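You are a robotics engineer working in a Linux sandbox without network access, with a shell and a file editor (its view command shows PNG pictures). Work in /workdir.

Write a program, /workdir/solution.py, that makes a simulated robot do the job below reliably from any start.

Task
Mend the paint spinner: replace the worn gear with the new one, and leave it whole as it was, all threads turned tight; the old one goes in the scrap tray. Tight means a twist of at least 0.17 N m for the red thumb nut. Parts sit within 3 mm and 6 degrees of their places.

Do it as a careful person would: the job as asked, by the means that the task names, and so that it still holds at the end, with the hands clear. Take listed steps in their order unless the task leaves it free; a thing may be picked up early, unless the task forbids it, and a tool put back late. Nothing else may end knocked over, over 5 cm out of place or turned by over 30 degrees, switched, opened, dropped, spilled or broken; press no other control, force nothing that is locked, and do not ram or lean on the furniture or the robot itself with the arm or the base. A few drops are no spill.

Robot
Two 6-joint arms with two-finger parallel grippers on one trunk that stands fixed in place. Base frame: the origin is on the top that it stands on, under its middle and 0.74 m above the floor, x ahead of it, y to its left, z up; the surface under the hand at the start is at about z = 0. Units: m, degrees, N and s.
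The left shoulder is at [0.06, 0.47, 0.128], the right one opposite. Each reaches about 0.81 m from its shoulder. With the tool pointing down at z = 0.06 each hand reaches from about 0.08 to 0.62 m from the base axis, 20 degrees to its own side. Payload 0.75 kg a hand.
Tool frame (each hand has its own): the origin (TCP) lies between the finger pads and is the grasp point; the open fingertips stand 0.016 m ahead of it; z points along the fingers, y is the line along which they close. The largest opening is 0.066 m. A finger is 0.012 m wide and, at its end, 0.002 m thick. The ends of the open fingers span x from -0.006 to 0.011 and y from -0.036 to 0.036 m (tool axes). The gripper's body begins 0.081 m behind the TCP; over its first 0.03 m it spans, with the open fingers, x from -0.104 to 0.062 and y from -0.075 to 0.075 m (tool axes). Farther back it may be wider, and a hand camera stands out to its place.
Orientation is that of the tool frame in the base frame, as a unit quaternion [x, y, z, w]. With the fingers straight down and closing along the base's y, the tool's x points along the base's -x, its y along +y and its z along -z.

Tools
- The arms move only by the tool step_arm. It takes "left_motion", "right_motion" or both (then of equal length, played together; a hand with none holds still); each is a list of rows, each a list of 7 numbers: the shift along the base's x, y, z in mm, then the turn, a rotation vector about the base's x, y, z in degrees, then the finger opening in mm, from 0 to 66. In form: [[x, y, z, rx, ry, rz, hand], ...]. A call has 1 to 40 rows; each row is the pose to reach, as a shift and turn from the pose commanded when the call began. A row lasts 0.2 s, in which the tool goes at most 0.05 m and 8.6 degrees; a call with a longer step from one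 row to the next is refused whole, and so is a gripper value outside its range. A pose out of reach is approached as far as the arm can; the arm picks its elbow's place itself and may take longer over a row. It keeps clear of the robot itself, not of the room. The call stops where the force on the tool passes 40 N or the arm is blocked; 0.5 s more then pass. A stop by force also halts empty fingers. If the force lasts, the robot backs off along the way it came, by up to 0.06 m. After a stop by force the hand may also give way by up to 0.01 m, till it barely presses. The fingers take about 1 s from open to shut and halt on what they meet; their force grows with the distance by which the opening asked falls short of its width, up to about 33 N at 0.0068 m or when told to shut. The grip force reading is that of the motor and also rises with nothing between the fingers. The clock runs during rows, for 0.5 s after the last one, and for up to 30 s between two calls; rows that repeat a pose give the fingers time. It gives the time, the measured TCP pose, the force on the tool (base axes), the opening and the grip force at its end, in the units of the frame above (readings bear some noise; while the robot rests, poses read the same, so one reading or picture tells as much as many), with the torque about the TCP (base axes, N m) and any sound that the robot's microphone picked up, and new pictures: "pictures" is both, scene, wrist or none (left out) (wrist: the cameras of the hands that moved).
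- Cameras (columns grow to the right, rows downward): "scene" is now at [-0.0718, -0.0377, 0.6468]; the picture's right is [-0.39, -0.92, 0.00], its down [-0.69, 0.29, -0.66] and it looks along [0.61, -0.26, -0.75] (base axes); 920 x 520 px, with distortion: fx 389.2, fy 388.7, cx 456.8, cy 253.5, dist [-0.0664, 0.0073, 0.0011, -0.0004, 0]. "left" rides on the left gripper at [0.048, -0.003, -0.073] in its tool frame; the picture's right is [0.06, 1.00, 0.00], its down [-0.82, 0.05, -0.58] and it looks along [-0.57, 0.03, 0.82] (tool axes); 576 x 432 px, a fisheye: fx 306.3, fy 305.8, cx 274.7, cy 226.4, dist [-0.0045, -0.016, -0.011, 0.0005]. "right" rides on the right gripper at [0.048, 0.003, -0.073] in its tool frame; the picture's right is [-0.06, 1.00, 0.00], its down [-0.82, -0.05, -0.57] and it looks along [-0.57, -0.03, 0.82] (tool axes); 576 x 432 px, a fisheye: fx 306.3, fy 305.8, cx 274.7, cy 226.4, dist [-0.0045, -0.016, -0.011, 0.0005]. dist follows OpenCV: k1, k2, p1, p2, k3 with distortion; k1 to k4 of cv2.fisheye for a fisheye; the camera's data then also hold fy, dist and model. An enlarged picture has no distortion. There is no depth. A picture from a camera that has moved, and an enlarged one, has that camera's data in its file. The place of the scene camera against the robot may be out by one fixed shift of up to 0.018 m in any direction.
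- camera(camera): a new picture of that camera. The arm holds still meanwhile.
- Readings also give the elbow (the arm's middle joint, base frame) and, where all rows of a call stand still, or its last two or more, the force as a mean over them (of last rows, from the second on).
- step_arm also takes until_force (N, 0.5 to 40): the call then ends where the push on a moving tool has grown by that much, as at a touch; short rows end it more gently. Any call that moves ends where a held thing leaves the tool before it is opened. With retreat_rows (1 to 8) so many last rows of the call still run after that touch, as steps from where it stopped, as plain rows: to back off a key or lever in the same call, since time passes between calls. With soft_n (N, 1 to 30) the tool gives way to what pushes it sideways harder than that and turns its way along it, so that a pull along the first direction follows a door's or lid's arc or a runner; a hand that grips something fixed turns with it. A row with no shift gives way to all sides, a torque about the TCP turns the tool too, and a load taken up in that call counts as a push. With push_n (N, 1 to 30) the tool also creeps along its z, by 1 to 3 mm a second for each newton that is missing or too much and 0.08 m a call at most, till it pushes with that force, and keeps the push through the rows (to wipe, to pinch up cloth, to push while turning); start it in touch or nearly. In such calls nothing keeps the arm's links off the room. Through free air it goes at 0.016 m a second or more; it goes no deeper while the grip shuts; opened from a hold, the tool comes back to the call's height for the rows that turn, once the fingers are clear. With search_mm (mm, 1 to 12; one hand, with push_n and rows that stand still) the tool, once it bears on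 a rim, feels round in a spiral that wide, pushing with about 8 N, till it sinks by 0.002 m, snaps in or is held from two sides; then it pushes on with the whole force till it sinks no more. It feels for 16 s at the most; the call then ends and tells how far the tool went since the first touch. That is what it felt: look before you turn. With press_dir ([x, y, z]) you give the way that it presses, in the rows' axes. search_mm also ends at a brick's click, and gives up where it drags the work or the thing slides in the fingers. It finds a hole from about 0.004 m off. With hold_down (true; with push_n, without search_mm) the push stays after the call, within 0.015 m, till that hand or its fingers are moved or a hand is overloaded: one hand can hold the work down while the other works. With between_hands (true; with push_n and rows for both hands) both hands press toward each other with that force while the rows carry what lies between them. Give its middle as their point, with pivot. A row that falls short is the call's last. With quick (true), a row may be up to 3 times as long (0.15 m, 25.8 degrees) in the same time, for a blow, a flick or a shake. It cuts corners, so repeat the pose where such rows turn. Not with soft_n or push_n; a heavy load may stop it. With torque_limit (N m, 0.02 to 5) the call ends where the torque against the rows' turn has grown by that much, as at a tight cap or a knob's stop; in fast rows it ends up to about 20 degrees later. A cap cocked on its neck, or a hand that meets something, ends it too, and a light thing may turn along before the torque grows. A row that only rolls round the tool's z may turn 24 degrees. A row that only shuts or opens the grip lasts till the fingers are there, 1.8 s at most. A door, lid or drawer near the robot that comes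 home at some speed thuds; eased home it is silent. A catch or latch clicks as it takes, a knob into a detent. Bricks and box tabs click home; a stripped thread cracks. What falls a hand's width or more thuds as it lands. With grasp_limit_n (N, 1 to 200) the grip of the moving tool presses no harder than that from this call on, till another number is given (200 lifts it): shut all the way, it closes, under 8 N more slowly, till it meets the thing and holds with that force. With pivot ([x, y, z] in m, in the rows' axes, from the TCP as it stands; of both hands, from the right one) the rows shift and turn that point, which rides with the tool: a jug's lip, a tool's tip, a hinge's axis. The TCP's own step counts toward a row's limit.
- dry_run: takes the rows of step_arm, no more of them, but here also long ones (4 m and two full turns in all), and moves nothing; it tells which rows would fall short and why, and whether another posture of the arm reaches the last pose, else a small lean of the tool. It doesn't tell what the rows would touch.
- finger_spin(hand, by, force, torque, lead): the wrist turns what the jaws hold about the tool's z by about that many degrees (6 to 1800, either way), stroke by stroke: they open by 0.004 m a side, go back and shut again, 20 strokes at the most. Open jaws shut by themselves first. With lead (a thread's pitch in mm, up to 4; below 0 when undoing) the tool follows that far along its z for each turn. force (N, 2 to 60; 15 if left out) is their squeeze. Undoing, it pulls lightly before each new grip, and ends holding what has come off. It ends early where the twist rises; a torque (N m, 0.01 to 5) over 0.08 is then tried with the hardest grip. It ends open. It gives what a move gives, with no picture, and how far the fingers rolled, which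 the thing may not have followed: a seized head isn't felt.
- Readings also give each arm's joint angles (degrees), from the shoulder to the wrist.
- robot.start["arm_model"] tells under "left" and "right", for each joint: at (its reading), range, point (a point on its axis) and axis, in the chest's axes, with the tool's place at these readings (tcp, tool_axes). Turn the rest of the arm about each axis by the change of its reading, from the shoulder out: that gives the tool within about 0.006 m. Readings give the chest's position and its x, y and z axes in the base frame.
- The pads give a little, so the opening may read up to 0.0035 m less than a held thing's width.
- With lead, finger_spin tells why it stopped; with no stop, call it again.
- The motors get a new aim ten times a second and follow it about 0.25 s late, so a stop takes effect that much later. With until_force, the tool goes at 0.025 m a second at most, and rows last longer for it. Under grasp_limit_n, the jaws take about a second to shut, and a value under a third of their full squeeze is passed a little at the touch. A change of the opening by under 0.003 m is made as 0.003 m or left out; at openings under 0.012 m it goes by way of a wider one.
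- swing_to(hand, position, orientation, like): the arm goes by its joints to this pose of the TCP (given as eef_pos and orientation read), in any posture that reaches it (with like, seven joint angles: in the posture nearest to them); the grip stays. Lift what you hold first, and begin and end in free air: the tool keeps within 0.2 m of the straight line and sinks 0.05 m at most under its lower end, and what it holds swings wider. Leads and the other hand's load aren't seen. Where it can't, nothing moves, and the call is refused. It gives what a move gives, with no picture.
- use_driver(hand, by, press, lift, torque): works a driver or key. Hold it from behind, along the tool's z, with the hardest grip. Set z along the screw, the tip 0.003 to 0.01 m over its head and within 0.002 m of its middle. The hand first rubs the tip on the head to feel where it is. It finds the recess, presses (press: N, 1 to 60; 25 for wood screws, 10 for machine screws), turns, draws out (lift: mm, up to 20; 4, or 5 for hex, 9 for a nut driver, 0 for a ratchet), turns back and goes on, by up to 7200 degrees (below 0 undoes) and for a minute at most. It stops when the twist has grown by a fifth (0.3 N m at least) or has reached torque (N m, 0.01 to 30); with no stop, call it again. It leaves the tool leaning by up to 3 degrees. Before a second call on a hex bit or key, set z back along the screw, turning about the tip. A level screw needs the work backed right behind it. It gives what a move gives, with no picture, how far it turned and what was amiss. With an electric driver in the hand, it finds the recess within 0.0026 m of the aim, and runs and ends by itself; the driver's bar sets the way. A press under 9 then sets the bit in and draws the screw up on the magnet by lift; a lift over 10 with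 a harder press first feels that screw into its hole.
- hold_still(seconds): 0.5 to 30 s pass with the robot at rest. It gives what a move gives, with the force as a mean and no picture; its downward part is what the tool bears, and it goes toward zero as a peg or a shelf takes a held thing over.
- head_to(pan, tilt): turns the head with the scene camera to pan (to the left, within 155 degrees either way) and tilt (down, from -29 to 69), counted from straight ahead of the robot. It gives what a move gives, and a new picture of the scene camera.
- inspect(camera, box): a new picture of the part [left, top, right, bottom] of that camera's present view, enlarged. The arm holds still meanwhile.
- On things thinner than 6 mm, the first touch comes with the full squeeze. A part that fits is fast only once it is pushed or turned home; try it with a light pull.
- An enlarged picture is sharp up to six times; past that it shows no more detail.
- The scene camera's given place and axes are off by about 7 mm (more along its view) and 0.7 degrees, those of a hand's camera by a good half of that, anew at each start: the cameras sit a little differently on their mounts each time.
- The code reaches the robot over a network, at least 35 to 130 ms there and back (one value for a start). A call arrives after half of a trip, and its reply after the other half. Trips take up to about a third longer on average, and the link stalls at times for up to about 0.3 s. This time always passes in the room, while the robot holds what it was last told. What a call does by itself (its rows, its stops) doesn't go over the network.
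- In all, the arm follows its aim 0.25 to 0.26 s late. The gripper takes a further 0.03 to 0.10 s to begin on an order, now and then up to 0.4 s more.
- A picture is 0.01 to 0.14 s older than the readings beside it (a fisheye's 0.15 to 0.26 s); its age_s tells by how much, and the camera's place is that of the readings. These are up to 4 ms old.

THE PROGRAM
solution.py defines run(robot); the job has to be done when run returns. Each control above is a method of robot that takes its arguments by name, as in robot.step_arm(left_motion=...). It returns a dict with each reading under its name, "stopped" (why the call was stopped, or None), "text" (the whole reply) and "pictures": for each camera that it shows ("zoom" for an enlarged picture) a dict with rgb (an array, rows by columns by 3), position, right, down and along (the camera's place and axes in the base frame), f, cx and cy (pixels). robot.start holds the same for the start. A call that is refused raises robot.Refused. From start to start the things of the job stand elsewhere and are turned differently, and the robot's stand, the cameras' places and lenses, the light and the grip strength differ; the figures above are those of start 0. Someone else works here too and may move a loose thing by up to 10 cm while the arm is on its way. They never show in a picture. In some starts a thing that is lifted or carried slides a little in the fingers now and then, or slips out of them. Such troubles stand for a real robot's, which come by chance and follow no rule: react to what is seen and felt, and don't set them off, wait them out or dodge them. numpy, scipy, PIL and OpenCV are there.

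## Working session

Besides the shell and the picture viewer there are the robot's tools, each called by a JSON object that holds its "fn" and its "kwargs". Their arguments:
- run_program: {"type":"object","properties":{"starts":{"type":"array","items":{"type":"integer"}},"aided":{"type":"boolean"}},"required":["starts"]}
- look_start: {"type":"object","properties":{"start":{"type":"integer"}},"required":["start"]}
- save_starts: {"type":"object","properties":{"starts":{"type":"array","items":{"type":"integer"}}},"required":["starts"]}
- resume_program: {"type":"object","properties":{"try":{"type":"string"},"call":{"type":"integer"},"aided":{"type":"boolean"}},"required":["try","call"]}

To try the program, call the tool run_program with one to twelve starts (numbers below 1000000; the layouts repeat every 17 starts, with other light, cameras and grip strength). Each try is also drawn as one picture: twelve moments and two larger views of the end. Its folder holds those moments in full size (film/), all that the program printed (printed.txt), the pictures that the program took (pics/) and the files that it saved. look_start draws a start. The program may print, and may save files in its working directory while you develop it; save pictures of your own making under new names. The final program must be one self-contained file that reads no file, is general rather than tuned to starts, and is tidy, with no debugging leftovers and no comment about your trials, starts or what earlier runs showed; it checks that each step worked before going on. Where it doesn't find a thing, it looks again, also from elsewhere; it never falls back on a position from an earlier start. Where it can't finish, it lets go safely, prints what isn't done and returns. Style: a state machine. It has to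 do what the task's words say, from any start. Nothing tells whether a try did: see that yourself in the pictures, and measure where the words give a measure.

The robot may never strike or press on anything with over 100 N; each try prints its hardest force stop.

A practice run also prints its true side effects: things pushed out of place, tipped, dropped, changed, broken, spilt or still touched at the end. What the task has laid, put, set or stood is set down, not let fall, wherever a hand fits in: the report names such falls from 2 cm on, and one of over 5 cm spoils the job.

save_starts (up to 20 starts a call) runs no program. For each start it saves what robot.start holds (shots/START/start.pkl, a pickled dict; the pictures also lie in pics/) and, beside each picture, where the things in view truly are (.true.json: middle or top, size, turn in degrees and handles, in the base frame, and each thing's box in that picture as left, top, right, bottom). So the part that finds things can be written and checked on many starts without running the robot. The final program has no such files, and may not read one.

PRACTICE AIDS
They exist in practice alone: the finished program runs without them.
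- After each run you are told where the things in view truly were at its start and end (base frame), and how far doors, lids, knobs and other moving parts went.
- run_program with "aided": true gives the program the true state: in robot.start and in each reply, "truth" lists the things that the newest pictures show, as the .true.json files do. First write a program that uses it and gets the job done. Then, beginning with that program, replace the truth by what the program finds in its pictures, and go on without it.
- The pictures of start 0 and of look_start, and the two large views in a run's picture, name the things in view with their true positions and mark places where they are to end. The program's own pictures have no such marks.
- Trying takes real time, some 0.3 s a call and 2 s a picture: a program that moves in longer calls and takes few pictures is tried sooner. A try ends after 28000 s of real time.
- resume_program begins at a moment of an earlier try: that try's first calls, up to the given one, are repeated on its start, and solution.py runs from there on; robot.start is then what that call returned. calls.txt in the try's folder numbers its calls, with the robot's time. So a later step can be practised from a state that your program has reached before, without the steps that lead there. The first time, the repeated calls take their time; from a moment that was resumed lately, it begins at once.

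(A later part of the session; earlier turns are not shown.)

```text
truly, at the start (base frame, m): paint spinner base middle [0.334, -0.03, 0.049], turned -90.0 degrees; new gear middle [0.38, -0.195, 0.019], turned 74.0 degrees; grey platter middle [0.334, -0.03, 0.068], turned -90.0 degrees; red thumb nut middle [0.334, -0.03, 0.085], turned -90.0 degrees; spinner scrap top [0.345, -0.384, 0.012], turned -91.0 degrees; brown work board middle [0.331, -0.109, 0.004], turned -91.0 degrees; scrap tray middle [0.345, -0.384, 0.021], turned -91.0 degrees; leaflet middle [0.608, 0.017, 0.133], turned -91.0 degrees
truly, at the end (base frame, m): paint spinner base middle [0.334, -0.031, 0.049], turned -91.0 degrees; new gear middle [0.334, -0.065, 0.036], turned 120.0 degrees; orange gear bridge middle [0.334, -0.031, 0.053], turned -90.0 degrees; grey platter middle [0.334, -0.031, 0.068], turned -61.0 degrees; red thumb nut middle [0.334, -0.031, 0.085], turned -12.0 degrees; worn gear middle [0.346, -0.384, 0.023], turned -156.0 degrees; spinner scrap top [0.345, -0.384, 0.012], turned -91.0 degrees; scrap tray middle [0.345, -0.384, 0.021], turned -91.0 degrees; brown work board middle [0.331, -0.109, 0.004], turned -91.0 degrees
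   roll [331.1 -30.4  99.2] e [-0.69  0.09  0.52 -0.09 -0.06  0.95] w 22.4 F [1.9, 1.6, 0.4] q7 166.2 tw 0.26
[612 973s]     grip [329.9 -31.6  99.1] e [-1.89 -1.11  0.36 -0.45  0.25  0.53] w 34.5 F [-5.1, -8.5, -2.6] q7 166.6 tw 0.07
[613 977s]     roll [330.8 -30.5  99.6] e [-1.   -0.01  0.93 -0.15  0.06 -0.79] w 34.5 F [-0.5, 0.7, -1.2] q7 -159.1 tw -0.10
[614 978s]     grip [331.9 -31.   99.8] e [ 0.1  -0.51  1.12 -0.11 -0.04 -0.32] w 23.4 F [-3.8, -5.9, -0.8] q7 -159.7 tw -0.02
[615 979s]     roll [331.6 -31.3  99.8] e [-0.2  -0.81  1.14 -0.16  0.04  0.76] w 23.1 F [-1.5, -3.5, -0.4] q7 -157.8 tw 0.21
[616 980s]     roll [332.4 -31.2  99.8] e [ 0.59 -0.71  1.17 -0.13  0.02  0.75] w 22.4 F [1.3, -1.5, 0.2] q7 -145.8 tw 0.26
[617 980s]     roll [332.2 -31.3  99.8] e [ 0.39 -0.81  1.18 -0.14 -0.02  0.94] w 22.4 F [-2.2, -5.1, 0.0] q7 -143.0 tw 0.35
[618 981s]     roll [332.2 -31.3  99.8] e [ 0.39 -0.81  1.19 -0.17  0.06  0.94] w 22.4 F [6.1, 7.3, 2.2] q7 -140.0 tw 0.35
[619 982s]     roll [332.1 -31.5  99.8] e [ 0.29 -1.01  1.2  -0.19  0.02  0.94] w 22.4 F [-2.7, -5.3, -0.1] q7 -137.0 tw 0.36
[620 982s]     roll [332.3 -31.4  99.8] e [ 0.49 -0.91  1.21 -0.2  -0.02  0.83] w 22.4 F [6.2, 6.8, 1.6] q7 -133.9 tw 0.34
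[621 983s]     roll [332.4 -31.4  99.9] e [ 0.59 -0.91  1.31 -0.1  -0.05  1.07] w 22.4 F [6.4, 7.8, 1.9] q7 -131.1 tw 0.39
[622 984s]     roll [332.6 -31.7  99.8] e [ 0.79 -1.21  1.22 -0.24 -0.09  1.09] w 22.4 F [-0.7, -2.5, -0.3] q7 -128.1 tw 0.43
[623 985s]     roll [333.1 -31.7  99.8] e [ 1.29 -1.21  1.23 -0.25 -0.13  0.76] w 22.6 F [7.3, 7.9, 2.1] q7 -124.8 tw 0.44
[625 987s]     grip [331.6 -32.9  99.9] e [-1.5  -1.2   0.04 -0.34  0.34 -0.12] w 44.6 F [-2.8, -4.0, -2.2] q7 -124.7 tw -0.06
[626 988s]     move [332.1 -32.7 136.9] e [-0.99 -1.01  2.25 -0.35  0.34 -0.15] w 44.6 F [-2.3, -2.3, -2.2]
[627 988s]   see platter m 0.89 [330.7 -32.7  58.3] tilt [0.  0.1] yaw -90.8 d [ 0.6 -0.5 -0. ] 0.1s
[628 988s]   see red nut m 0.85 [330.9 -32.3  78.9] tilt [-0.  -0.3] yaw -89.5 d [ 0.4 -0.9 -1.6] 0.3s
The nut has taken a twist of 0.28 N m.
[628 988s] STATE PUT_BACK  real 4142
[629 994s]     move [331.3 -30.8 135.7] e [-0.75 -0.4   1.07 -0.33  0.22  0.32] w 44.6 F [-0.8, -0.9, -0.6]
[630 994s]   see platter m 0.57 [330.6 -32.7  57.8] tilt [-0.1  0. ] yaw -90.8 d [-0.1 -0.  -0.4] 1.9s
[630 994s] STATE LEAVE  real 4158
[631 1000s]     move [ 289.  -460.6  230. ] e [-0.97 -0.63 -0.04  0.05  0.27 -0.43] w 44.6 F [2.3, 0.2, -0.3]
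The spinner is mended.

start 5: the program ran to its end; ended at 882 s after 602 calls; force stops 0; side effects: none; picture: runs/029_start5/film.png
truly, at the start (base frame, m): paint spinner base middle [0.324, -0.063, 0.049], turned -41.0 degrees; new gear middle [0.406, -0.258, 0.019], turned -73.0 degrees; grey platter middle [0.324, -0.063, 0.068], turned -41.0 degrees; red thumb nut middle [0.324, -0.063, 0.085], turned -41.0 degrees; spinner scrap top [0.353, -0.366, 0.012], turned -90.0 degrees; brown work board middle [0.331, -0.091, 0.004], turned -90.0 degrees; scrap tray middle [0.353, -0.366, 0.021], turned -90.0 degrees; leaflet middle [0.624, -0.039, 0.133], turned -89.0 degrees
truly, at the end (base frame, m): paint spinner base middle [0.324, -0.063, 0.049], turned -42.0 degrees; new gear middle [0.35, -0.085, 0.036], turned 33.0 degrees; grey platter middle [0.325, -0.063, 0.068], turned 19.0 degrees; red thumb nut middle [0.324, -0.063, 0.085], turned 123.0 degrees; worn gear middle [0.353, -0.363, 0.023], turned -130.0 degrees; spinner scrap top [0.353, -0.366, 0.012], turned -90.0 degrees; scrap tray middle [0.353, -0.366, 0.021], turned -90.0 degrees; brown work board middle [0.331, -0.091, 0.004], turned -90.0 degrees
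.5 tw 0.11
[581 858s]     roll [316.8 -60.   95.3] e [-0.99  0.42  0.44  0.06  0.25  0.37] w 22.4 F [-0.6, -0.8, -0.8] q7 58.6 tw 0.11
[582 859s]     roll [316.9 -59.9  95.3] e [-0.89  0.52  0.46  0.11  0.2   0.53] w 22.4 F [1.2, 0.5, -0.8] q7 70.4 tw 0.11
[583 859s]     roll [316.9 -59.8  95.3] e [-0.89  0.62  0.5   0.07  0.26  0.39] w 22.4 F [-2.2, -3.3, 0.2] q7 82.6 tw 0.12
[584 860s]     roll [317.1 -59.6  95.2] e [-0.68  0.81  0.43  0.11  0.18  0.42] w 22.4 F [0.8, -0.2, -0.2] q7 94.6 tw 0.11
[585 861s]     roll [317.2 -59.6  95.2] e [-0.58  0.82  0.47  0.09  0.23  0.46] w 22.4 F [-0.9, -1.1, 0.4] q7 106.5 tw 0.18
[586 862s]     roll [317.4 -59.7  95.2] e [-0.38  0.71  0.5   0.03  0.19  0.66] w 22.4 F [-0.8, -1.4, 0.1] q7 118.3 tw 0.21
[587 862s]     roll [317.4 -59.8  95.2] e [-0.38  0.61  0.51  0.01  0.17  0.41] w 22.4 F [0.1, -1.2, 0.4] q7 121.6 tw 0.25
[588 863s]     roll [317.4 -59.9  95.2] e [-0.38  0.51  0.52 -0.01  0.16  0.52] w 22.4 F [0.2, -0.7, 0.9] q7 124.5 tw 0.31
[589 864s]     roll [317.4 -59.9  95.2] e [-0.38  0.5   0.52 -0.1   0.06  0.31] w 22.4 F [1.4, 0.4, 0.0] q7 127.8 tw 0.28
[590 865s]     roll [317.4 -60.   95.2] e [-0.38  0.4   0.53 -0.11  0.06  0.95] w 22.4 F [-1.3, -1.8, 0.3] q7 130.1 tw 0.33
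[591 866s]     roll [317.4 -60.   95.2] e [-0.38  0.41  0.54 -0.06  0.14  0.92] w 22.4 F [1.6, 1.8, -0.7] q7 133.1 tw 0.38
[592 866s]     roll [317.4 -60.   95.2] e [-0.38  0.41  0.54  0.01  0.06  0.75] w 22.4 F [0.0, 0.0, -0.4] q7 136.3 tw 0.44
[593 867s]     roll [317.3 -60.   95.2] e [-0.48  0.41  0.56 -0.1   0.12  0.83] w 22.4 F [-1.0, -2.4, -0.3] q7 139.2 tw 0.43
[595 869s]     grip [317.3 -59.9  95.3] e [ 0.    0.1   0.1  -0.01 -0.   -0.41] w 44.5 F [0.3, 1.1, -1.1] q7 139.6 tw 0.00
[596 870s]     move [316.6 -59.4 134.2] e [-0.65  0.53  1.31  0.08  0.1  -0.3 ] w 44.5 F [-0.7, -0.8, -1.0]
[597 870s]   see platter m 1.00 [317.3 -59.8  56.7] tilt [ 0. -0.] yaw -41.1 d [-0.4 -0.3  0.2] 0.1s
[598 870s]   see red nut m 0.95 [317.1 -59.4  77.3] tilt [ 0.  -0.2] yaw -43.4 d [-0.3  0.4 -1.6] 0.2s
The nut has taken a twist of 0.31 N m.
[598 870s] STATE PUT_BACK  real 3843
[600 877s]     move [319.7 -56.6 133.4] e [ 1.07  1.09  0.54  0.19  0.04 -0.11] w 44.5 F [2.4, 3.3, -0.7]
[601 877s]   see platter m 1.00 [317.7 -59.8  56.3] tilt [-0.2 -0. ] yaw -41.0 d [ 0.4  0.  -0.4] 0.1s
[601 877s] STATE LEAVE  real 3857
[602 882s]     move [ 291.2 -459.9  233. ] e [ 1.13  0.02  3.03  0.04 -0.07 -0.2 ] w 44.5 F [2.8, -0.3, 2.2]
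The spinner is mended.

start 6: the program ran to its end; ended at 972 s after 494 calls; force stops 0; side effects: none; picture: runs/029_start6/film.png
truly, at the start (base frame, m): paint spinner base middle [0.277, -0.009, 0.049], turned -58.0 degrees; new gear middle [0.416, -0.181, 0.019], turned -28.0 degrees; grey platter middle [0.277, -0.009, 0.068], turned -58.0 degrees; red thumb nut middle [0.277, -0.009, 0.085], turned -58.0 degrees; spinner scrap top [0.36, -0.306, 0.012], turned -88.0 degrees; brown work board middle [0.332, -0.032, 0.004], turned -88.0 degrees; scrap tray middle [0.36, -0.306, 0.021], turned -88.0 degrees; leaflet middle [0.62, -0.07, 0.133], turned -91.0 degrees
truly, at the end (base frame, m): paint spinner base middle [0.276, -0.01, 0.049], turned -57.0 degrees; new gear middle [0.416, -0.181, 0.019], turned -28.0 degrees; orange gear bridge middle [0.276, -0.01, 0.053], turned -57.0 degrees; grey platter middle [0.276, -0.01, 0.068], turned -57.0 degrees; red thumb nut middle [0.276, -0.01, 0.091], turned -20.0 degrees; worn gear middle [0.294, -0.039, 0.036], turned -57.0 degrees; spinner scrap top [0.36, -0.306, 0.012], turned -88.0 degrees; scrap tray middle [0.36, -0.306, 0.021], turned -88.0 degrees; brown work board middle [0.332, -0.032, 0.004], turned -88.0 degrees
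.09 -0.   -0.14 -0.15] w 66.0 F [0.5, -0.5, -1.3]
[471 918s]   see red nut m 0.16 [ 394.3 -250.7  -11.4] tilt [0.3 0. ] yaw -113.1 d [-25.9  14.3 -19. ] 1.8s
[472 922s]     move [ 424.  -303.3  134. ] e [ 1.3  -0.76 -0.7   0.1  -0.33 -0.09] w 66.0 F [2.6, 1.8, -1.1]
[473 922s]   see red nut m 0.16 [ 422.5 -303.8   10.2] tilt [-0.2  0.4] yaw -107.7 d [-0.2 -1.3  2.5] 1.8s
[474 926s]     move [ 228.4 -186.   228.7] e [ 1.27 -0.87 -1.26 -0.14  0.08  0.08] w 66.0 F [1.3, 3.2, 1.3]
[476 929s]     move [ 420.8 -263.2  133.5] e [ 0.55 -0.68 -1.22 -0.13 -0.06 -0.34] w 66.0 F [-1.8, -2.0, -2.1]
[477 929s]   see red nut m 0.15 [ 393.2 -252.5   -7.8] tilt [0.3 0.4] yaw -103.1 d [-27.   10.  -15.4] 1.8s
[478 934s]     move [203.2 -55.  132.2] e [-1.99 -0.02 -2.52 -0.07 -0.01  0.08] w 66.0 F [0.1, 2.3, -0.2]
[479 934s]   see red nut m 0.14 [218.9 -50.   15.7] tilt [-0.4  0.8] yaw -104.4 d [13.7  5.   8. ] 1.7s
[480 940s]     move [194.7 -60.9 229.9] e [-0.38  1.06 -0.14  0.06 -0.07  0.22] w 66.0 F [3.2, 8.3, 4.2]
[482 944s]     move [312.5  -5.  133.9] e [-0.17 -2.53 -0.8  -0.07 -0.03 -0.01] w 66.0 F [-2.9, -5.7, -2.6]
[483 944s]   see red nut m 0.15 [285.7  16.3 -18.1] tilt [ 0.7 -0.2] yaw -107.9 d [-27.   18.8 -25.8] 1.7s
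[484 950s]     move [ 423.7 -268.   134.9] e [ 3.45 -0.55  0.2   0.13 -0.22 -0.21] w 66.0 F [3.7, 0.9, 0.4]
[485 950s]   see red nut m 0.17 [ 416.5 -275.6    3.9] tilt [ 0.5 -0.3] yaw -108.1 d [-3.7 -8.1 -3.8] 1.8s
[486 956s]     move [ 350.3 -154.8  229.3] e [-0.03 -1.76 -0.66 -0.29  0.15 -0.03] w 66.0 F [-1.8, -2.4, -3.4]
[488 960s]     move [228.3  53.3 133.7] e [-1.92  0.83 -1.01 -0.32  0.2   0.29] w 66.0 F [1.2, 2.1, -0.2]
[489 960s]   see red nut m 0.07 [220.5  54.2  13.8] tilt [-0.3  0.1] yaw -108.3 d [-9.7  1.7  6.1] 1.6s
[490 963s]     move [247.9  44.5 135.8] e [ 2.68 -0.51  1.12  0.23 -0.02 -0.29] w 66.0 F [1.7, 3.8, 1.2]
[491 963s]   see red nut m 0.07 [270.2  74.8   8.5] tilt [-0.1  0.2] yaw -107.3 d [25.  29.8  0.8] 1.6s
PICK: the red nut is nowhere to be seen
[491 963s] STATE GIVE_UP red nut real 3168
[493 966s]     grip [247.9  44.5 135.9] e [ 0.   -0.    0.1  -0.   -0.01  0.16] w 66.0 F [2.1, 5.8, 1.8] q7 -0.2 tw 0.01
[494 972s]     move [ 289.1 -459.7  229.3] e [-0.83  0.33 -0.75 -0.06  0.08 -0.18] w 66.0 F [0.4, -0.2, -0.3]
Not done: park the red nut, park the platter, park the bridge, park the black gear, scrap the worn gear, fit the new gear, fit the black gear, fit the bridge, fit the platter, fit the red nut, tighten the nut.

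start 7: the program ran to its end; ended at 918 s after 638 calls; force stops 0; side effects: none; picture: runs/029_start7/film.png
truly, at the start (base frame, m): paint spinner base middle [0.361, 0.034, 0.049], turned -102.0 degrees; new gear middle [0.402, -0.108, 0.019], turned -93.0 degrees; grey platter middle [0.361, 0.034, 0.068], turned -102.0 degrees; red thumb nut middle [0.361, 0.034, 0.085], turned -102.0 degrees; spinner scrap top [0.273, -0.184, 0.012], turned 11.0 degrees; scrap tray middle [0.273, -0.184, 0.021], turned 11.0 degrees; brown work board middle [0.337, -0.05, 0.004], turned -92.0 degrees; leaflet middle [0.631, -0.05, 0.133], turned -90.0 degrees
truly, at the end (base frame, m): paint spinner base middle [0.355, 0.034, 0.049], turned -104.0 degrees; new gear middle [0.346, 0.001, 0.036], turned -64.0 degrees; orange gear bridge middle [0.355, 0.035, 0.053], turned -104.0 degrees; grey platter middle [0.354, 0.035, 0.068], turned -104.0 degrees; red thumb nut middle [0.355, 0.034, 0.085], turned -23.0 degrees; worn gear middle [0.273, -0.18, 0.023], turned -130.0 degrees; spinner scrap top [0.273, -0.183, 0.012], turned 12.0 degrees; scrap tray middle [0.273, -0.183, 0.021], turned 12.0 degrees; brown work board middle [0.338, -0.05, 0.004], turned -92.0 degrees
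ee red nut m 0.93 [261.6  -9.   76.5] tilt [0.1 0. ] yaw -99.2 d [-0.5 -0.2 -1.6] 0.2s
The nut has taken a twist of 0.26 N m.
[615 884s] STATE PUT_BACK  real 3819
[616 890s]     move [262.   -6.  135.9] e [-0.61  0.36  3.35  0.01  0.12  0.11] w 44.4 F [-1.0, 1.4, -0.5]
[617 890s]   see platter m 1.00 [261.8  -8.3  56. ] tilt [-0.  0.] yaw -103.1 d [0.2 0.5 0.1] 0.1s
[618 892s]     move [255.9 -20.4 137.1] e [ 0.93 -0.38  6.17  0.45 -0.09 -0.1 ] w 53.3 F [0.0, 0.3, 1.0]
[619 896s]     settle [262.4  -7.3 103.2] e [ 0.48  0.35  2.91  0.18 -0.1   0.02] w 53.3 F [1.1, 2.1, -2.0]
[620 896s]   see platter m 0.98 [261.9  -9.   55.9] tilt [-0.1  0. ] yaw -103.2 d [ 0.1 -0.7 -0.1] 0.1s
[621 897s]     press [261.2  -7.7  86.7] e [-0.23  1.05  3.05  0.28  0.05 -0.05] w 53.3 F [-1.4, -1.3, 1.8]
[622 898s]     press [260.8  -8.8  82.1] e [-0.49  0.32  2.5   0.1   0.18 -0.03] w 53.3 F [-2.6, -3.4, 0.4]
[624 900s]     grip [261.8  -9.2  82.7] e [ 1.   -0.36  0.61 -0.04  0.13 -0.24] w 30.7 F [2.8, 4.6, 1.1] q7 8.0 tw 0.05
[625 902s]     press [284.5  10.7  82.4] e [-26.18   6.55   0.32  -0.75   1.5    2.17] w 30.7 F [-16.1, -15.0, 2.8]
[626 902s]   see platter m 0.94 [284.   10.1  56.2] tilt [-0.   0.1] yaw -103.3 d [ 0.  -0.5  0.5] 0.1s
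[627 904s]     press [313.   26.5  82.2] e [-22.57   5.98   0.09  -0.71   1.44   1.83] w 30.7 F [-14.9, -16.6, 1.3]
[628 904s]   see platter m 0.94 [312.4  25.8  56. ] tilt [0.  0.2] yaw -103.5 d [-0.1 -0.1  0.1] 0.1s
[629 906s]     press [341.6  41.8  82.3] e [-23.38   8.23   0.23  -0.3    1.27   2.  ] w 30.7 F [-16.2, -17.5, 0.0]
[630 906s]   see platter m 0.94 [341.1  41.2  56.2] tilt [-0.   0.1] yaw -103.0 d [-0.1 -0.1  0. ] 0.1s
[631 907s]     press [348.9  44.   82.3] e [-29.38  10.59   0.2   -0.58   1.67   2.7 ] w 30.7 F [-19.3, -20.3, 0.0]
[632 907s]   see platter m 0.94 [348.2  43.2  56.2] tilt [0.1 0.1] yaw -102.8 d [ 0.  -0.   0.1] 0.1s
[634 910s]     grip [349.1  44.3  82.3] e [ 0.21  0.28 -0.01  0.12 -0.21  0.13] w 52.5 F [7.2, 11.1, 1.2] q7 -3.7 tw -0.07
[635 911s]     move [347.5  44.3 139.2] e [-1.43  0.3   6.59  0.46  0.    0.26] w 52.5 F [0.0, 0.2, 0.5]
[636 913s]     move [342.4  31.3 135.6] e [ 0.95  0.22  4.79  0.46 -0.06  0.04] w 52.5 F [3.4, 6.3, 2.4]
[637 913s]   see platter m 1.00 [347.9  43.2  56.2] tilt [-0.  0.] yaw -102.6 d [-0.3 -0.  -0. ] 0.1s
[637 913s] STATE LEAVE  real 3990
[638 918s]     move [ 289.8 -459.9  232. ] e [-0.26  0.22  1.98  0.29 -0.02 -0.11] w 52.5 F [-0.3, 0.3, -2.1]
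The spinner is mended.

start 8: the program ran to its end; ended at 883 s after 481 calls; force stops 0; side effects: none; picture: runs/029_start8/film.png
truly, at the start (base frame, m): paint spinner base middle [0.308, -0.044, 0.049], turned -92.0 degrees; new gear middle [0.435, -0.018, 0.019], turned 69.0 degrees; grey platter middle [0.308, -0.044, 0.068], turned -92.0 degrees; red thumb nut middle [0.308, -0.044, 0.085], turned -92.0 degrees; spinner scrap top [0.335, -0.288, 0.012], turned -36.0 degrees; brown work board middle [0.349, -0.055, 0.004], turned -89.0 degrees; scrap tray middle [0.335, -0.288, 0.021], turned -36.0 degrees; leaflet middle [0.617, -0.047, 0.133], turned -90.0 degrees
truly, at the end (base frame, m): paint spinner base middle [0.308, -0.044, 0.049], turned -92.0 degrees; new gear middle [0.434, -0.018, 0.019], turned 69.0 degrees; orange gear bridge middle [0.308, -0.044, 0.053], turned -92.0 degrees; grey platter middle [0.308, -0.044, 0.068], turned -92.0 degrees; red thumb nut middle [0.308, -0.044, 0.091], turned -20.0 degrees; worn gear middle [0.307, -0.078, 0.036], turned -92.0 degrees; spinner scrap top [0.335, -0.288, 0.012], turned -36.0 degrees; scrap tray middle [0.335, -0.288, 0.021], turned -36.0 degrees
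06 -0.05 -0.05] w 66.0 F [3.9, 2.1, 0.5]
[458 835s]   see red nut m 0.20 [ 393.5 -259.4   -2.6] tilt [ 0.3 -0.2] yaw -100.1 d [-16.8  27.2 -10.8] 1.6s
[459 838s]     move [ 395.8 -304.7  135. ] e [ 0.47  1.88 -0.22 -0.16 -0.19  0.19] w 66.0 F [4.4, 2.6, -0.5]
[460 838s]   see red nut m 0.18 [ 404.  -274.1   10.7] tilt [0.7 0.4] yaw -101.2 d [ 8.7 32.4  2.5] 1.6s
[461 842s]     move [ 317.3 -179.   230.1] e [-0.78 -0.07  0.13 -0.15  0.15  0.14] w 66.0 F [-0.5, 0.2, -1.9]
[463 845s]     move [328.8   9.3 136.3] e [-1.47  0.84  1.08 -0.16  0.07  0.08] w 66.0 F [-0.7, 1.4, -0.9]
[464 845s]   see red nut m 0.07 [296.4  36.4  22. ] tilt [0.2 0. ] yaw -100.5 d [-33.9  27.9  13.8] 1.8s
[465 848s]     move [329.1  16.4 134.9] e [ 0.34  0.27  0.01  0.14 -0.04 -0.06] w 66.0 F [4.4, 6.9, 1.3]
[466 848s]   see red nut m 0.08 [323.2  34.1 -20.8] tilt [0.1 0.2] yaw -97.5 d [ -9.5  10.7 -29. ] 1.8s
[467 855s]     move [310.1 -50.6 229. ] e [-0.34  1.27 -1.03  0.03 -0.01  0.14] w 66.0 F [4.7, 7.9, 3.1]
[469 858s]     move [ 346.1 -239.2  135.9] e [ 0.81 -0.17  0.67 -0.04 -0.05  0.15] w 66.0 F [2.0, 2.6, 0.4]
[470 858s]   see red nut m 0.20 [ 379.9 -245.2  -10.1] tilt [-0.8 -0.4] yaw -102.8 d [ 34.6  -6.2 -18.3] 1.7s
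[471 862s]     move [ 335.  -226.2  136.1] e [-0.27  0.42  0.96 -0.05  0.07  0.22] w 66.0 F [-3.0, -1.8, -0.4]
[472 862s]   see red nut m 0.19 [ 354.  -227.5  -11.8] tilt [-0.6 -0.3] yaw -100.0 d [ 18.7  -0.9 -20. ] 1.6s
[473 868s]     move [ 443.7 -171.3  229.6] e [-1.49  0.03 -0.45 -0.29  0.22  0.03] w 66.0 F [-1.2, -0.3, -1.4]
[475 871s]     move [245.3  15.4 135.6] e [-2.54 -0.49  0.46  0.02  0.04  0.16] w 66.0 F [-2.4, -5.8, -2.6]
[476 871s]   see red nut m 0.14 [255.2  16.3   5.5] tilt [ 0.1 -0.1] yaw -106.1 d [ 7.4  0.4 -2.7] 1.8s
[477 874s]     move [263.5   3.9 135.8] e [ 0.7  -2.01  0.65 -0.15  0.05 -0.21] w 66.0 F [-3.1, -7.5, -4.1]
[478 874s]   see red nut m 0.09 [296.4  40.4 -10.5] tilt [0.4 0.2] yaw -106.5 d [ 33.6  34.5 -18.7] 1.8s
PICK: the red nut is nowhere to be seen
[478 874s] STATE GIVE_UP red nut real 2963
[480 878s]     grip [263.5   4.7 136.2] e [-0.    0.8   0.41  0.16 -0.03 -0.  ] w 66.0 F [3.1, 6.4, 1.7] q7 0.0 tw -0.00
[481 883s]     move [ 288.5 -459.8  229.5] e [-1.61  0.15 -0.47  0.01  0.23 -0.15] w 66.0 F [-1.0, 0.4, -1.6]
Not done: park the red nut, park the platter, park the bridge, park the black gear, scrap the worn gear, fit the new gear, fit the black gear, fit the bridge, fit the platter, fit the red nut, tighten the nut.

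start 9: the program ran to its end; ended at 1253 s after 599 calls; force stops 0; side effects: none; picture: runs/029_start9/film.png
truly, at the start (base frame, m): paint spinner base middle [0.377, 0.034, 0.049], turned -76.0 degrees; new gear middle [0.352, -0.132, 0.019], turned 94.0 degrees; grey platter middle [0.377, 0.034, 0.068], turned -76.0 degrees; red thumb nut middle [0.377, 0.034, 0.085], turned -76.0 degrees; spinner scrap top [0.249, -0.232, 0.012], turned -21.0 degrees; brown work board middle [0.328, -0.039, 0.004], turned -94.0 degrees; scrap tray middle [0.249, -0.232, 0.021], turned -21.0 degrees; leaflet middle [0.617, -0.047, 0.133], turned -90.0 degrees
truly, at the end (base frame, m): paint spinner base middle [0.277, -0.022, 0.049], turned -75.0 degrees; new gear middle [0.352, -0.132, 0.019], turned 94.0 degrees; black gear middle [0.395, -0.182, 0.022], turned -94.0 degrees; orange gear bridge middle [0.425, -0.236, 0.013], turned -90.0 degrees; grey platter middle [0.064, -0.199, 0.01], turned -58.0 degrees; red thumb nut middle [0.336, -0.339, 0.015], turned -3.0 degrees; worn gear middle [0.285, -0.055, 0.036], turned -75.0 degrees; spinner scrap top [0.249, -0.232, 0.012], turned -21.0 degrees; scrap tray middle [0.249, -0.232, 0.021], turned -21.0 degrees; brown work board middle [0.328, -0.039, 0.004], turned -94.0 degrees
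.1] 2.2s
[576 1198s]     move [ 547.3 -112.5  122.8] e [ 1.15  3.79  2.01 -0.03  0.2   0.11] w 66.1 F [3.5, 3.1, -0.9]
[577 1198s]   see black gear m 0.23 [617.3 -55.   16.1] tilt [0.4 1.1] yaw -88.4 d [24.2 27.   7.3] 2.2s
[578 1202s]     move [ 547.4 -113.6  139.7] e [ 1.28  2.62  3.96  0.18 -0.5   0.2 ] w 66.1 F [7.1, 5.3, 2.5]
[579 1204s]     move [ 337.7 -306.1  229.1] e [-0.43 -0.68 -0.88 -0.1   0.2   0.07] w 66.1 F [-2.3, -1.4, -3.9]
[581 1208s]     move [ 535.8 -126.2  130. ] e [-3.18 -0.3   3.27 -0.18  0.12  0.19] w 66.1 F [-2.4, -2.7, -1.4]
[582 1208s]   see black gear m 0.23 [ 595.8 -111.1  -15. ] tilt [-1.2  0.8] yaw -86.5 d [ 20.2 -11.5 -23.8] 2.3s
[583 1213s]     move [ 400.1 -194.8  139.2] e [ 0.05 -1.85  3.47 -0.13 -0.13 -0.13] w 66.1 F [-0.8, -0.6, 0.2]
[584 1213s]   see black gear m 0.17 [ 403.7 -199.3   14.5] tilt [-0.7  0.6] yaw -85.6 d [ 5.6 -4.7  5.7] 2.2s
[585 1220s]     move [ 369.2 -182.3  231.4] e [-0.62 -0.22  1.35  0.07 -0.25  0.09] w 66.1 F [-3.9, -4.0, -3.1]
[587 1224s]     move [ 450.1 -259.2  132.3] e [-0.22 -0.83 -3.47 -0.16  0.45 -0.3 ] w 66.1 F [-4.5, -2.2, -2.5]
[588 1224s]   see black gear m 0.18 [ 445.  -286.4   -2.8] tilt [-0.5  0.3] yaw -85.9 d [ -3.1 -26.9 -11.6] 2.2s
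[589 1228s]     move [ 335.7 -345.2  135.8] e [ 0.33  3.39  0.07  0.02 -0.16  0.5 ] w 66.1 F [3.9, 1.5, 0.7]
[590 1228s]   see black gear m 0.18 [ 347.4 -326.5   -0.7] tilt [-1.6  0.7] yaw -83.3 d [14.3 23.1 -9.4] 2.1s
[591 1235s]     move [ 461.9 -337.   228.5] e [ 0.45  0.04 -1.45 -0.23  0.04  0.09] w 66.1 F [4.9, 1.7, 3.0]
[593 1239s]     move [ 403.7 -183.5  133.8] e [-1.32  2.   -1.95 -0.09  0.12  0.25] w 66.1 F [-0.6, 0.2, -1.3]
[594 1239s]   see black gear m 0.25 [ 401.4 -186.    11.5] tilt [-1.6 -0.3] yaw -87.9 d [-1.7  1.1  2.7] 2.0s
[595 1244s]     move [273.2 -97.8 137.2] e [ 0.29 -0.7   1.47  0.26 -0.15  0.  ] w 66.1 F [-0.2, 0.9, -0.3]
[596 1244s]   see black gear m 0.22 [248.8 -72.2  20.9] tilt [0.1 0.2] yaw -82.2 d [-24.3  27.4  12.2] 2.0s
PICK: the black gear is nowhere to be seen
[596 1244s] STATE GIVE_UP black gear real 3936
[598 1248s]     grip [272.9 -98.2 137.4] e [-0.3  -0.4   0.19 -0.17  0.15 -0.08] w 66.1 F [-1.8, -3.0, -1.9] q7 -34.8 tw 0.03
[599 1252s]     move [ 287.7 -461.4  229.3] e [-2.46 -1.47 -0.66 -0.25  0.25 -0.  ] w 66.1 F [-4.0, -0.8, -2.9]
Not done: park the black gear, scrap the worn gear, fit the new gear, fit the black gear, fit the bridge, fit the platter, fit the red nut, tighten the nut, put the spinner back.

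start 27: the program ran to its end; ended at 556 s after 305 calls; force stops 0; side effects: none; picture: runs/029_start27/film.png
truly, at the start (base frame, m): paint spinner base middle [0.271, -0.068, 0.049], turned -88.0 degrees; new gear middle [0.429, -0.192, 0.019], turned -115.0 degrees; grey platter middle [0.271, -0.068, 0.068], turned -88.0 degrees; red thumb nut middle [0.271, -0.068, 0.085], turned -88.0 degrees; spinner scrap top [0.363, -0.376, 0.012], turned -87.0 degrees; scrap tray middle [0.363, -0.376, 0.021], turned -87.0 degrees; brown work board middle [0.328, -0.103, 0.004], turned -87.0 degrees; leaflet middle [0.623, -0.054, 0.133], turned -91.0 degrees
truly, at the end (base frame, m): paint spinner base middle [0.271, -0.068, 0.049], turned -88.0 degrees; new gear middle [0.429, -0.192, 0.019], turned -115.0 degrees; orange gear bridge middle [0.271, -0.068, 0.053], turned -88.0 degrees; grey platter middle [0.271, -0.068, 0.068], turned -89.0 degrees; red thumb nut middle [0.233, -0.311, 0.015], turned 7.0 degrees; worn gear middle [0.272, -0.102, 0.036], turned -88.0 degrees; spinner scrap top [0.363, -0.376, 0.012], turned -87.0 degrees; scrap tray middle [0.363, -0.376, 0.021], turned -87.0 degrees; brown work board middle [0.328, -0.103, 0.004], turned -87.0 degrees
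 move [185.  -23.4 229.7] e [-0.62  1.88 -0.26  0.11  0.01  0.1 ] w 66.0 F [2.5, 9.2, 2.8]
[270 486s]     move [ 346.9 -106.7  229.7] e [ 0.87  0.22 -0.3   0.13 -0.43 -0.38] w 66.0 F [3.8, 4.8, 0.7]
PICK: the spinner is nowhere to be seen
[271 486s] STATE RECOVER platter real 1707
[273 488s]     grip [ 346.8 -106.8  229.7] e [-0.1 -0.1  0.  -0.   0.  -0. ] w 66.0 F [2.0, 2.4, 0.1] q7 -100.9 tw -0.06
[274 488s] STATE PICK platter real 1712
[275 490s]     move [265.6 -64.1 135.5] e [ 2.42  1.82  0.9   0.19 -0.07 -0.02] w 66.0 F [2.5, 3.8, 0.9]
[276 490s]   see spinner m 0.10 [267.6 -65.9  29.8] tilt [-4.   1.1] yaw -103.5 d [ 1.8  0.2 22. ] 2.0s
[278 500s]     move [ 290.2 -458.2  229. ] e [ 0.21  2.12 -1.05 -0.04  0.22 -0.  ] w 66.0 F [-1.3, 1.6, -1.0]
[280 505s]     move [ 224.3 -143.9  231.3] e [-0.65  2.41  1.35 -0.22 -0.    0.21] w 66.0 F [0.7, 0.5, 0.6]
[282 509s]     move [185.3 -25.3 229.1] e [-0.32 -0.01 -0.85 -0.25 -0.02 -0.01] w 66.0 F [0.0, -0.7, -0.4]
[285 516s]     move [ 346.4 -108.7  232.2] e [ 0.38 -1.78  2.22 -0.03 -0.15 -0.26] w 66.0 F [-1.6, -2.9, -1.3]
PICK: the spinner is nowhere to be seen
[286 516s] STATE RECOVER platter real 1782
[288 518s]     grip [ 346.  -109.2  232.4] e [-0.4  -0.5   0.22 -0.19  0.17  0.03] w 66.0 F [-2.7, -1.6, -2.9] q7 -101.2 tw -0.13
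[289 519s] STATE PICK platter real 1787
[290 521s]     move [263.4 -64.6 136. ] e [ 0.23  1.3   1.4   0.07 -0.07  0.09] w 66.0 F [1.8, 5.1, 1.1]
[291 521s]   see spinner m 0.10 [267.3 -65.7  29.8] tilt [-3.9  0.4] yaw -107.8 d [ 1.4  0.4 22. ] 2.2s
[293 531s]     move [ 289.2 -459.5  229.3] e [-0.76  0.84 -0.73  0.09  0.32  0.12] w 66.0 F [-0.3, 0.1, -0.9]
[295 536s]     move [ 225.2 -144.2  229.6] e [ 0.24  2.13 -0.37  0.09 -0.09 -0.06] w 66.0 F [2.4, 4.3, 1.1]
[297 540s]     move [183.5 -24.7 229.6] e [-2.12  0.57 -0.44 -0.22  0.09  0.35] w 66.0 F [-0.9, -2.3, -1.3]
[300 547s]     move [ 346.2 -106.1  231.9] e [ 0.18  0.81  1.9   0.27 -0.35 -0.12] w 66.0 F [1.7, 3.9, 2.0]
PICK: the spinner is nowhere to be seen
[301 547s] STATE GIVE_UP platter real 1861
[303 549s]     grip [ 345.9 -106.2  232. ] e [-0.3  -0.1   0.1  -0.11  0.03  0.  ] w 66.0 F [-1.2, -1.5, -1.9] q7 -101.0 tw -0.01
[305 556s]     move [ 290.9 -460.6  229.7] e [ 0.85 -0.34 -0.35 -0.02  0.21  0.12] w 66.0 F [-0.9, -1.1, -0.5]
Not done: park the platter, park the bridge, park the black gear, scrap the worn gear, fit the new gear, fit the black gear, fit the bridge, fit the platter, fit the red nut, tighten the nut.

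start 28: the program ran to its end; ended at 1262 s after 689 calls; force stops 0; side effects: none; picture: runs/029_start28/film.png
truly, at the start (base frame, m): paint spinner base middle [0.361, 0.011, 0.049], turned -115.0 degrees; new gear middle [0.336, -0.131, 0.019], turned 173.0 degrees; grey platter middle [0.361, 0.011, 0.068], turned -115.0 degrees; red thumb nut middle [0.361, 0.011, 0.085], turned -115.0 degrees; spinner scrap top [0.304, -0.275, 0.012], turned 174.0 degrees; scrap tray middle [0.304, -0.275, 0.021], turned 174.0 degrees; brown work board middle [0.347, -0.029, 0.004], turned -91.0 degrees; leaflet middle [0.624, -0.05, 0.133], turned -92.0 degrees
truly, at the end (base frame, m): paint spinner base middle [0.28, -0.023, 0.049], turned -114.0 degrees; new gear middle [0.266, -0.054, 0.036], turned -178.0 degrees; black gear middle [0.415, -0.27, 0.022], turned -80.0 degrees; orange gear bridge middle [0.431, -0.182, 0.013], turned -91.0 degrees; grey platter middle [0.081, -0.193, 0.01], turned -91.0 degrees; red thumb nut middle [0.223, -0.156, 0.015], turned 52.0 degrees; worn gear middle [0.304, -0.275, 0.023], turned -144.0 degrees; spinner scrap top [0.304, -0.275, 0.012], turned 174.0 degrees; scrap tray middle [0.304, -0.275, 0.021], turned 174.0 degrees; brown work board middle [0.347, -0.029, 0.004], turned -91.0 degrees
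ear m 0.23 [576.1 -91.7   3.7] tilt [ 1.1 -0.3] yaw -141.1 d [ 0.1  7.3 -2.8] 1.9s
[666 1209s]     move [ 535.1 -104.3  122. ] e [-1.2   1.37  2.57  0.14  0.01  0.17] w 65.9 F [-1.5, -1.2, -0.9]
[667 1209s]   see black gear m 0.21 [572.1 -71.9   5.9] tilt [0.4 1.4] yaw -137.4 d [-8.9 -0.4 -0.6] 1.9s
[668 1213s]     move [ 536.  -103.7  138.4] e [-0.33  1.97  4.91  0.64 -0.29  0.23] w 65.9 F [5.4, 4.3, 2.9]
[669 1216s]     move [ 325.9 -245.2  229.9] e [ 0.92 -0.38 -0.09 -0.17 -0.09  0.14] w 65.9 F [0.4, 0.1, -0.9]
[671 1218s]     move [ 418.3 -258.6  134. ] e [ 0.07 -0.83  0.45 -0.03 -0.16 -0.02] w 65.9 F [-3.4, -2.1, -2.3]
[672 1218s]   see black gear m 0.39 [ 415.2 -259.2   16.9] tilt [-0.5 -1.2] yaw -139.0 d [-0.9 -0.2 10.4] 2.0s
[673 1222s]     move [268.2 -77.4 135.3] e [-2.28 -0.03  1.77 -0.1   0.18  0.25] w 65.9 F [-4.3, -5.7, -2.3]
[674 1222s]   see black gear m 0.15 [269.2 -88.5   3.6] tilt [-1.2  0.5] yaw -137.0 d [ 0.7 -9.5 -2.9] 2.1s
[675 1229s]     move [ 336.  -118.1  229.6] e [ 0.75 -0.1  -0.44  0.03 -0.08 -0.09] w 65.9 F [3.6, 4.2, 1.8]
[677 1233s]     move [ 417.7 -260.5  133.6] e [-0.47 -0.21  0.08  0.08 -0.13 -0.21] w 65.9 F [-0.9, -1.5, -0.8]
[678 1233s]   see black gear m 0.38 [ 414.9 -259.3   16.7] tilt [-1.3 -1.5] yaw -139.2 d [-1.1  2.2 10.2] 2.3s
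[679 1237s]     move [ 333.4 -345.9  134. ] e [ 0.05 -0.42  0.5   0.05 -0.01 -0.32] w 65.9 F [3.1, 1.9, -0.7]
[680 1237s]   see black gear m 0.16 [ 337.2 -345.6   10.7] tilt [-0.3 -0.5] yaw -139.0 d [6.2 0.9 4.2] 2.2s
[681 1244s]     move [ 451.6 -255.7  229.6] e [-0.24 -0.6  -0.37 -0.12 -0.19 -0.24] w 65.9 F [2.4, 1.3, 0.2]
[683 1248s]     move [ 305.4 -264.6  133.5] e [-0.09  0.31 -0.02 -0.02 -0.    0.43] w 65.9 F [1.5, 1.2, -0.5]
[684 1248s]   see black gear m 0.30 [ 311.7 -260.8  -24.7] tilt [-1.2 -0.5] yaw -138.1 d [  8.1   5.8 -31.2] 2.2s
[685 1253s]     move [324.  -69.5 134. ] e [-1.47  0.41  0.48  0.1   0.03  0.32] w 65.9 F [1.8, 3.6, 0.8]
[686 1253s]   see black gear m 0.17 [317.  -62.8   6.4] tilt [0.1 0.4] yaw -142.1 d [-6.5  8.7 -0.1] 2.2s
PICK: the black gear is nowhere to be seen
[686 1253s] STATE GIVE_UP black gear real 4086
[688 1257s]     grip [324.3 -70.4 134.2] e [ 0.3  -0.9   0.25 -0.22 -0.07 -0.1 ] w 65.9 F [0.1, -0.5, -0.5] q7 16.1 tw 0.01
[689 1262s]     move [ 289.4 -459.6  229. ] e [-0.74  0.51 -1.03 -0.25  0.33  0.17] w 65.9 F [-0.1, -0.3, -0.8]
Not done: fit the black gear, fit the bridge, fit the platter, fit the red nut, tighten the nut, put the spinner back.

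start 32: the program ran to its end; ended at 479 s after 266 calls; force stops 0; side effects: none; picture: runs/029_start32/film.png
truly, at the start (base frame, m): paint spinner base middle [0.305, -0.002, 0.049], turned -125.0 degrees; new gear middle [0.417, -0.163, 0.019], turned -171.0 degrees; grey platter middle [0.305, -0.002, 0.068], turned -125.0 degrees; red thumb nut middle [0.305, -0.002, 0.085], turned -125.0 degrees; spinner scrap top [0.347, -0.344, 0.012], turned -91.0 degrees; scrap tray middle [0.347, -0.344, 0.021], turned -91.0 degrees; brown work board middle [0.331, -0.069, 0.004], turned -91.0 degrees; leaflet middle [0.62, -0.027, 0.133], turned -93.0 degrees
truly, at the end (base frame, m): paint spinner base middle [0.295, -0.034, 0.049], turned -125.0 degrees; new gear middle [0.417, -0.163, 0.019], turned -171.0 degrees; orange gear bridge middle [0.295, -0.034, 0.053], turned -125.0 degrees; grey platter middle [0.295, -0.034, 0.068], turned -125.0 degrees; red thumb nut middle [0.361, -0.105, 0.015], turned 52.0 degrees; worn gear middle [0.276, -0.062, 0.036], turned -125.0 degrees; spinner scrap top [0.347, -0.344, 0.012], turned -91.0 degrees; scrap tray middle [0.347, -0.344, 0.021], turned -91.0 degrees
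al 1632
[245 435s]     move [284.7 -26.4 130.2] e [-0.12 -0.68 -1.49 -0.36  0.09 -0.02] w 65.7 F [0.0, 0.1, -1.0]
[246 435s]   see platter m 0.75 [283.9 -27.7  55.2] tilt [ 0. -0.] yaw -3.5 d [0.2 0.2 0. ] 0.1s
[247 437s]     move [ 353.4 -100.8  132.3] e [ 1.73  1.59  0.66 -0.02 -0.12 -0.  ] w 65.7 F [5.2, 5.6, 1.2]
[248 437s]   see red nut m 0.52 [350.2 -98.2   8.5] tilt [ 0.9 -2.1] yaw -98.8 d [-0.   0.3 -0.1] 1.7s
[249 443s]     move [ 351.8 -104.2  131.9] e [-0.2  -1.46  0.25  0.07 -0.07  0.01] w 46.3 F [-4.7, -5.2, -3.1]
[250 447s]     settle [352.5 -97.7  43.3] e [-0.02 -1.35 -1.24 -0.26 -0.01  0.19] w 46.3 F [3.4, 3.4, -1.5]
[251 447s]   see red nut m 0.33 [351.  -97.7   3.6] tilt [-0.7 -2.8] yaw -98.5 d [ 0.9  0.5 -4.8] 1.0s
PICK: the red nut is not where it should be
[251 447s] STATE RECOVER red nut real 1676
[253 450s]     grip [351.9 -97.6  43.5] e [-0.6   0.03  0.24  0.08  0.22 -0.1 ] w 66.0 F [1.4, 1.4, -1.3] q7 87.7 tw -0.05
[254 452s]     move [352.3 -97.1 134.1] e [-0.2   0.51  2.41  0.22 -0.21 -0.16] w 66.0 F [-0.6, -1.2, -0.7]
[255 453s] STATE PICK red nut real 1689
[256 457s]     move [285.  -27.1 130.2] e [-0.01 -1.56 -1.51 -0.33 -0.04  0.23] w 66.0 F [-2.0, -3.5, -2.1]
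[257 457s]   see platter m 0.73 [283.7 -28.   55.2] tilt [-0.1  0. ] yaw -3.3 d [-0.2 -0.3 -0. ] 0.1s
[258 460s]     move [ 352.4 -103.4  133.2] e [ 0.4  -0.67  1.52  0.28 -0.28 -0.07] w 66.0 F [0.0, 0.6, -0.2]
[259 460s]   see red nut m 0.53 [350.5 -98.2   7.9] tilt [ 0.6 -2.4] yaw -98.9 d [ 0.4  0.1 -0.5] 1.8s
[260 465s]     move [ 352.2 -103.7  132.8] e [ 0.44 -0.28  1.12  0.19 -0.17  0.02] w 46.4 F [0.0, -0.5, -1.1]
[261 469s]     settle [353.2 -94.4  43.5] e [ 0.47  1.97 -0.5   0.25  0.   -0.16] w 46.4 F [3.0, 4.1, 0.0]
[262 469s]   see red nut m 0.27 [350.8 -97.1   4. ] tilt [-0.2 -6. ] yaw -97.5 d [ 0.3  1.1 -3.9] 1.0s
PICK: the red nut is not where it should be
[262 469s] STATE GIVE_UP red nut real 1734
[264 472s]     grip [354.  -94.9  42.9] e [ 0.72 -0.54 -0.56 -0.02 -0.37  0.08] w 66.0 F [5.6, 6.3, 0.5] q7 88.1 tw 0.02
[265 474s]     move [353.5 -94.4 133.7] e [ 0.27  0.02  1.98  0.08 -0.28 -0.06] w 66.0 F [-1.7, -1.4, -1.5]
[266 478s]     move [ 290.1 -459.3  228.7] e [-0.29  0.8  -1.26 -0.09  0.46 -0.03] w 66.0 F [2.1, 0.0, 0.7]
Not done: park the red nut, park the platter, park the bridge, park the black gear, scrap the worn gear, fit the new gear, fit the black gear, fit the bridge, fit the platter, fit the red nut, tighten the nut, put the spinner back.
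```

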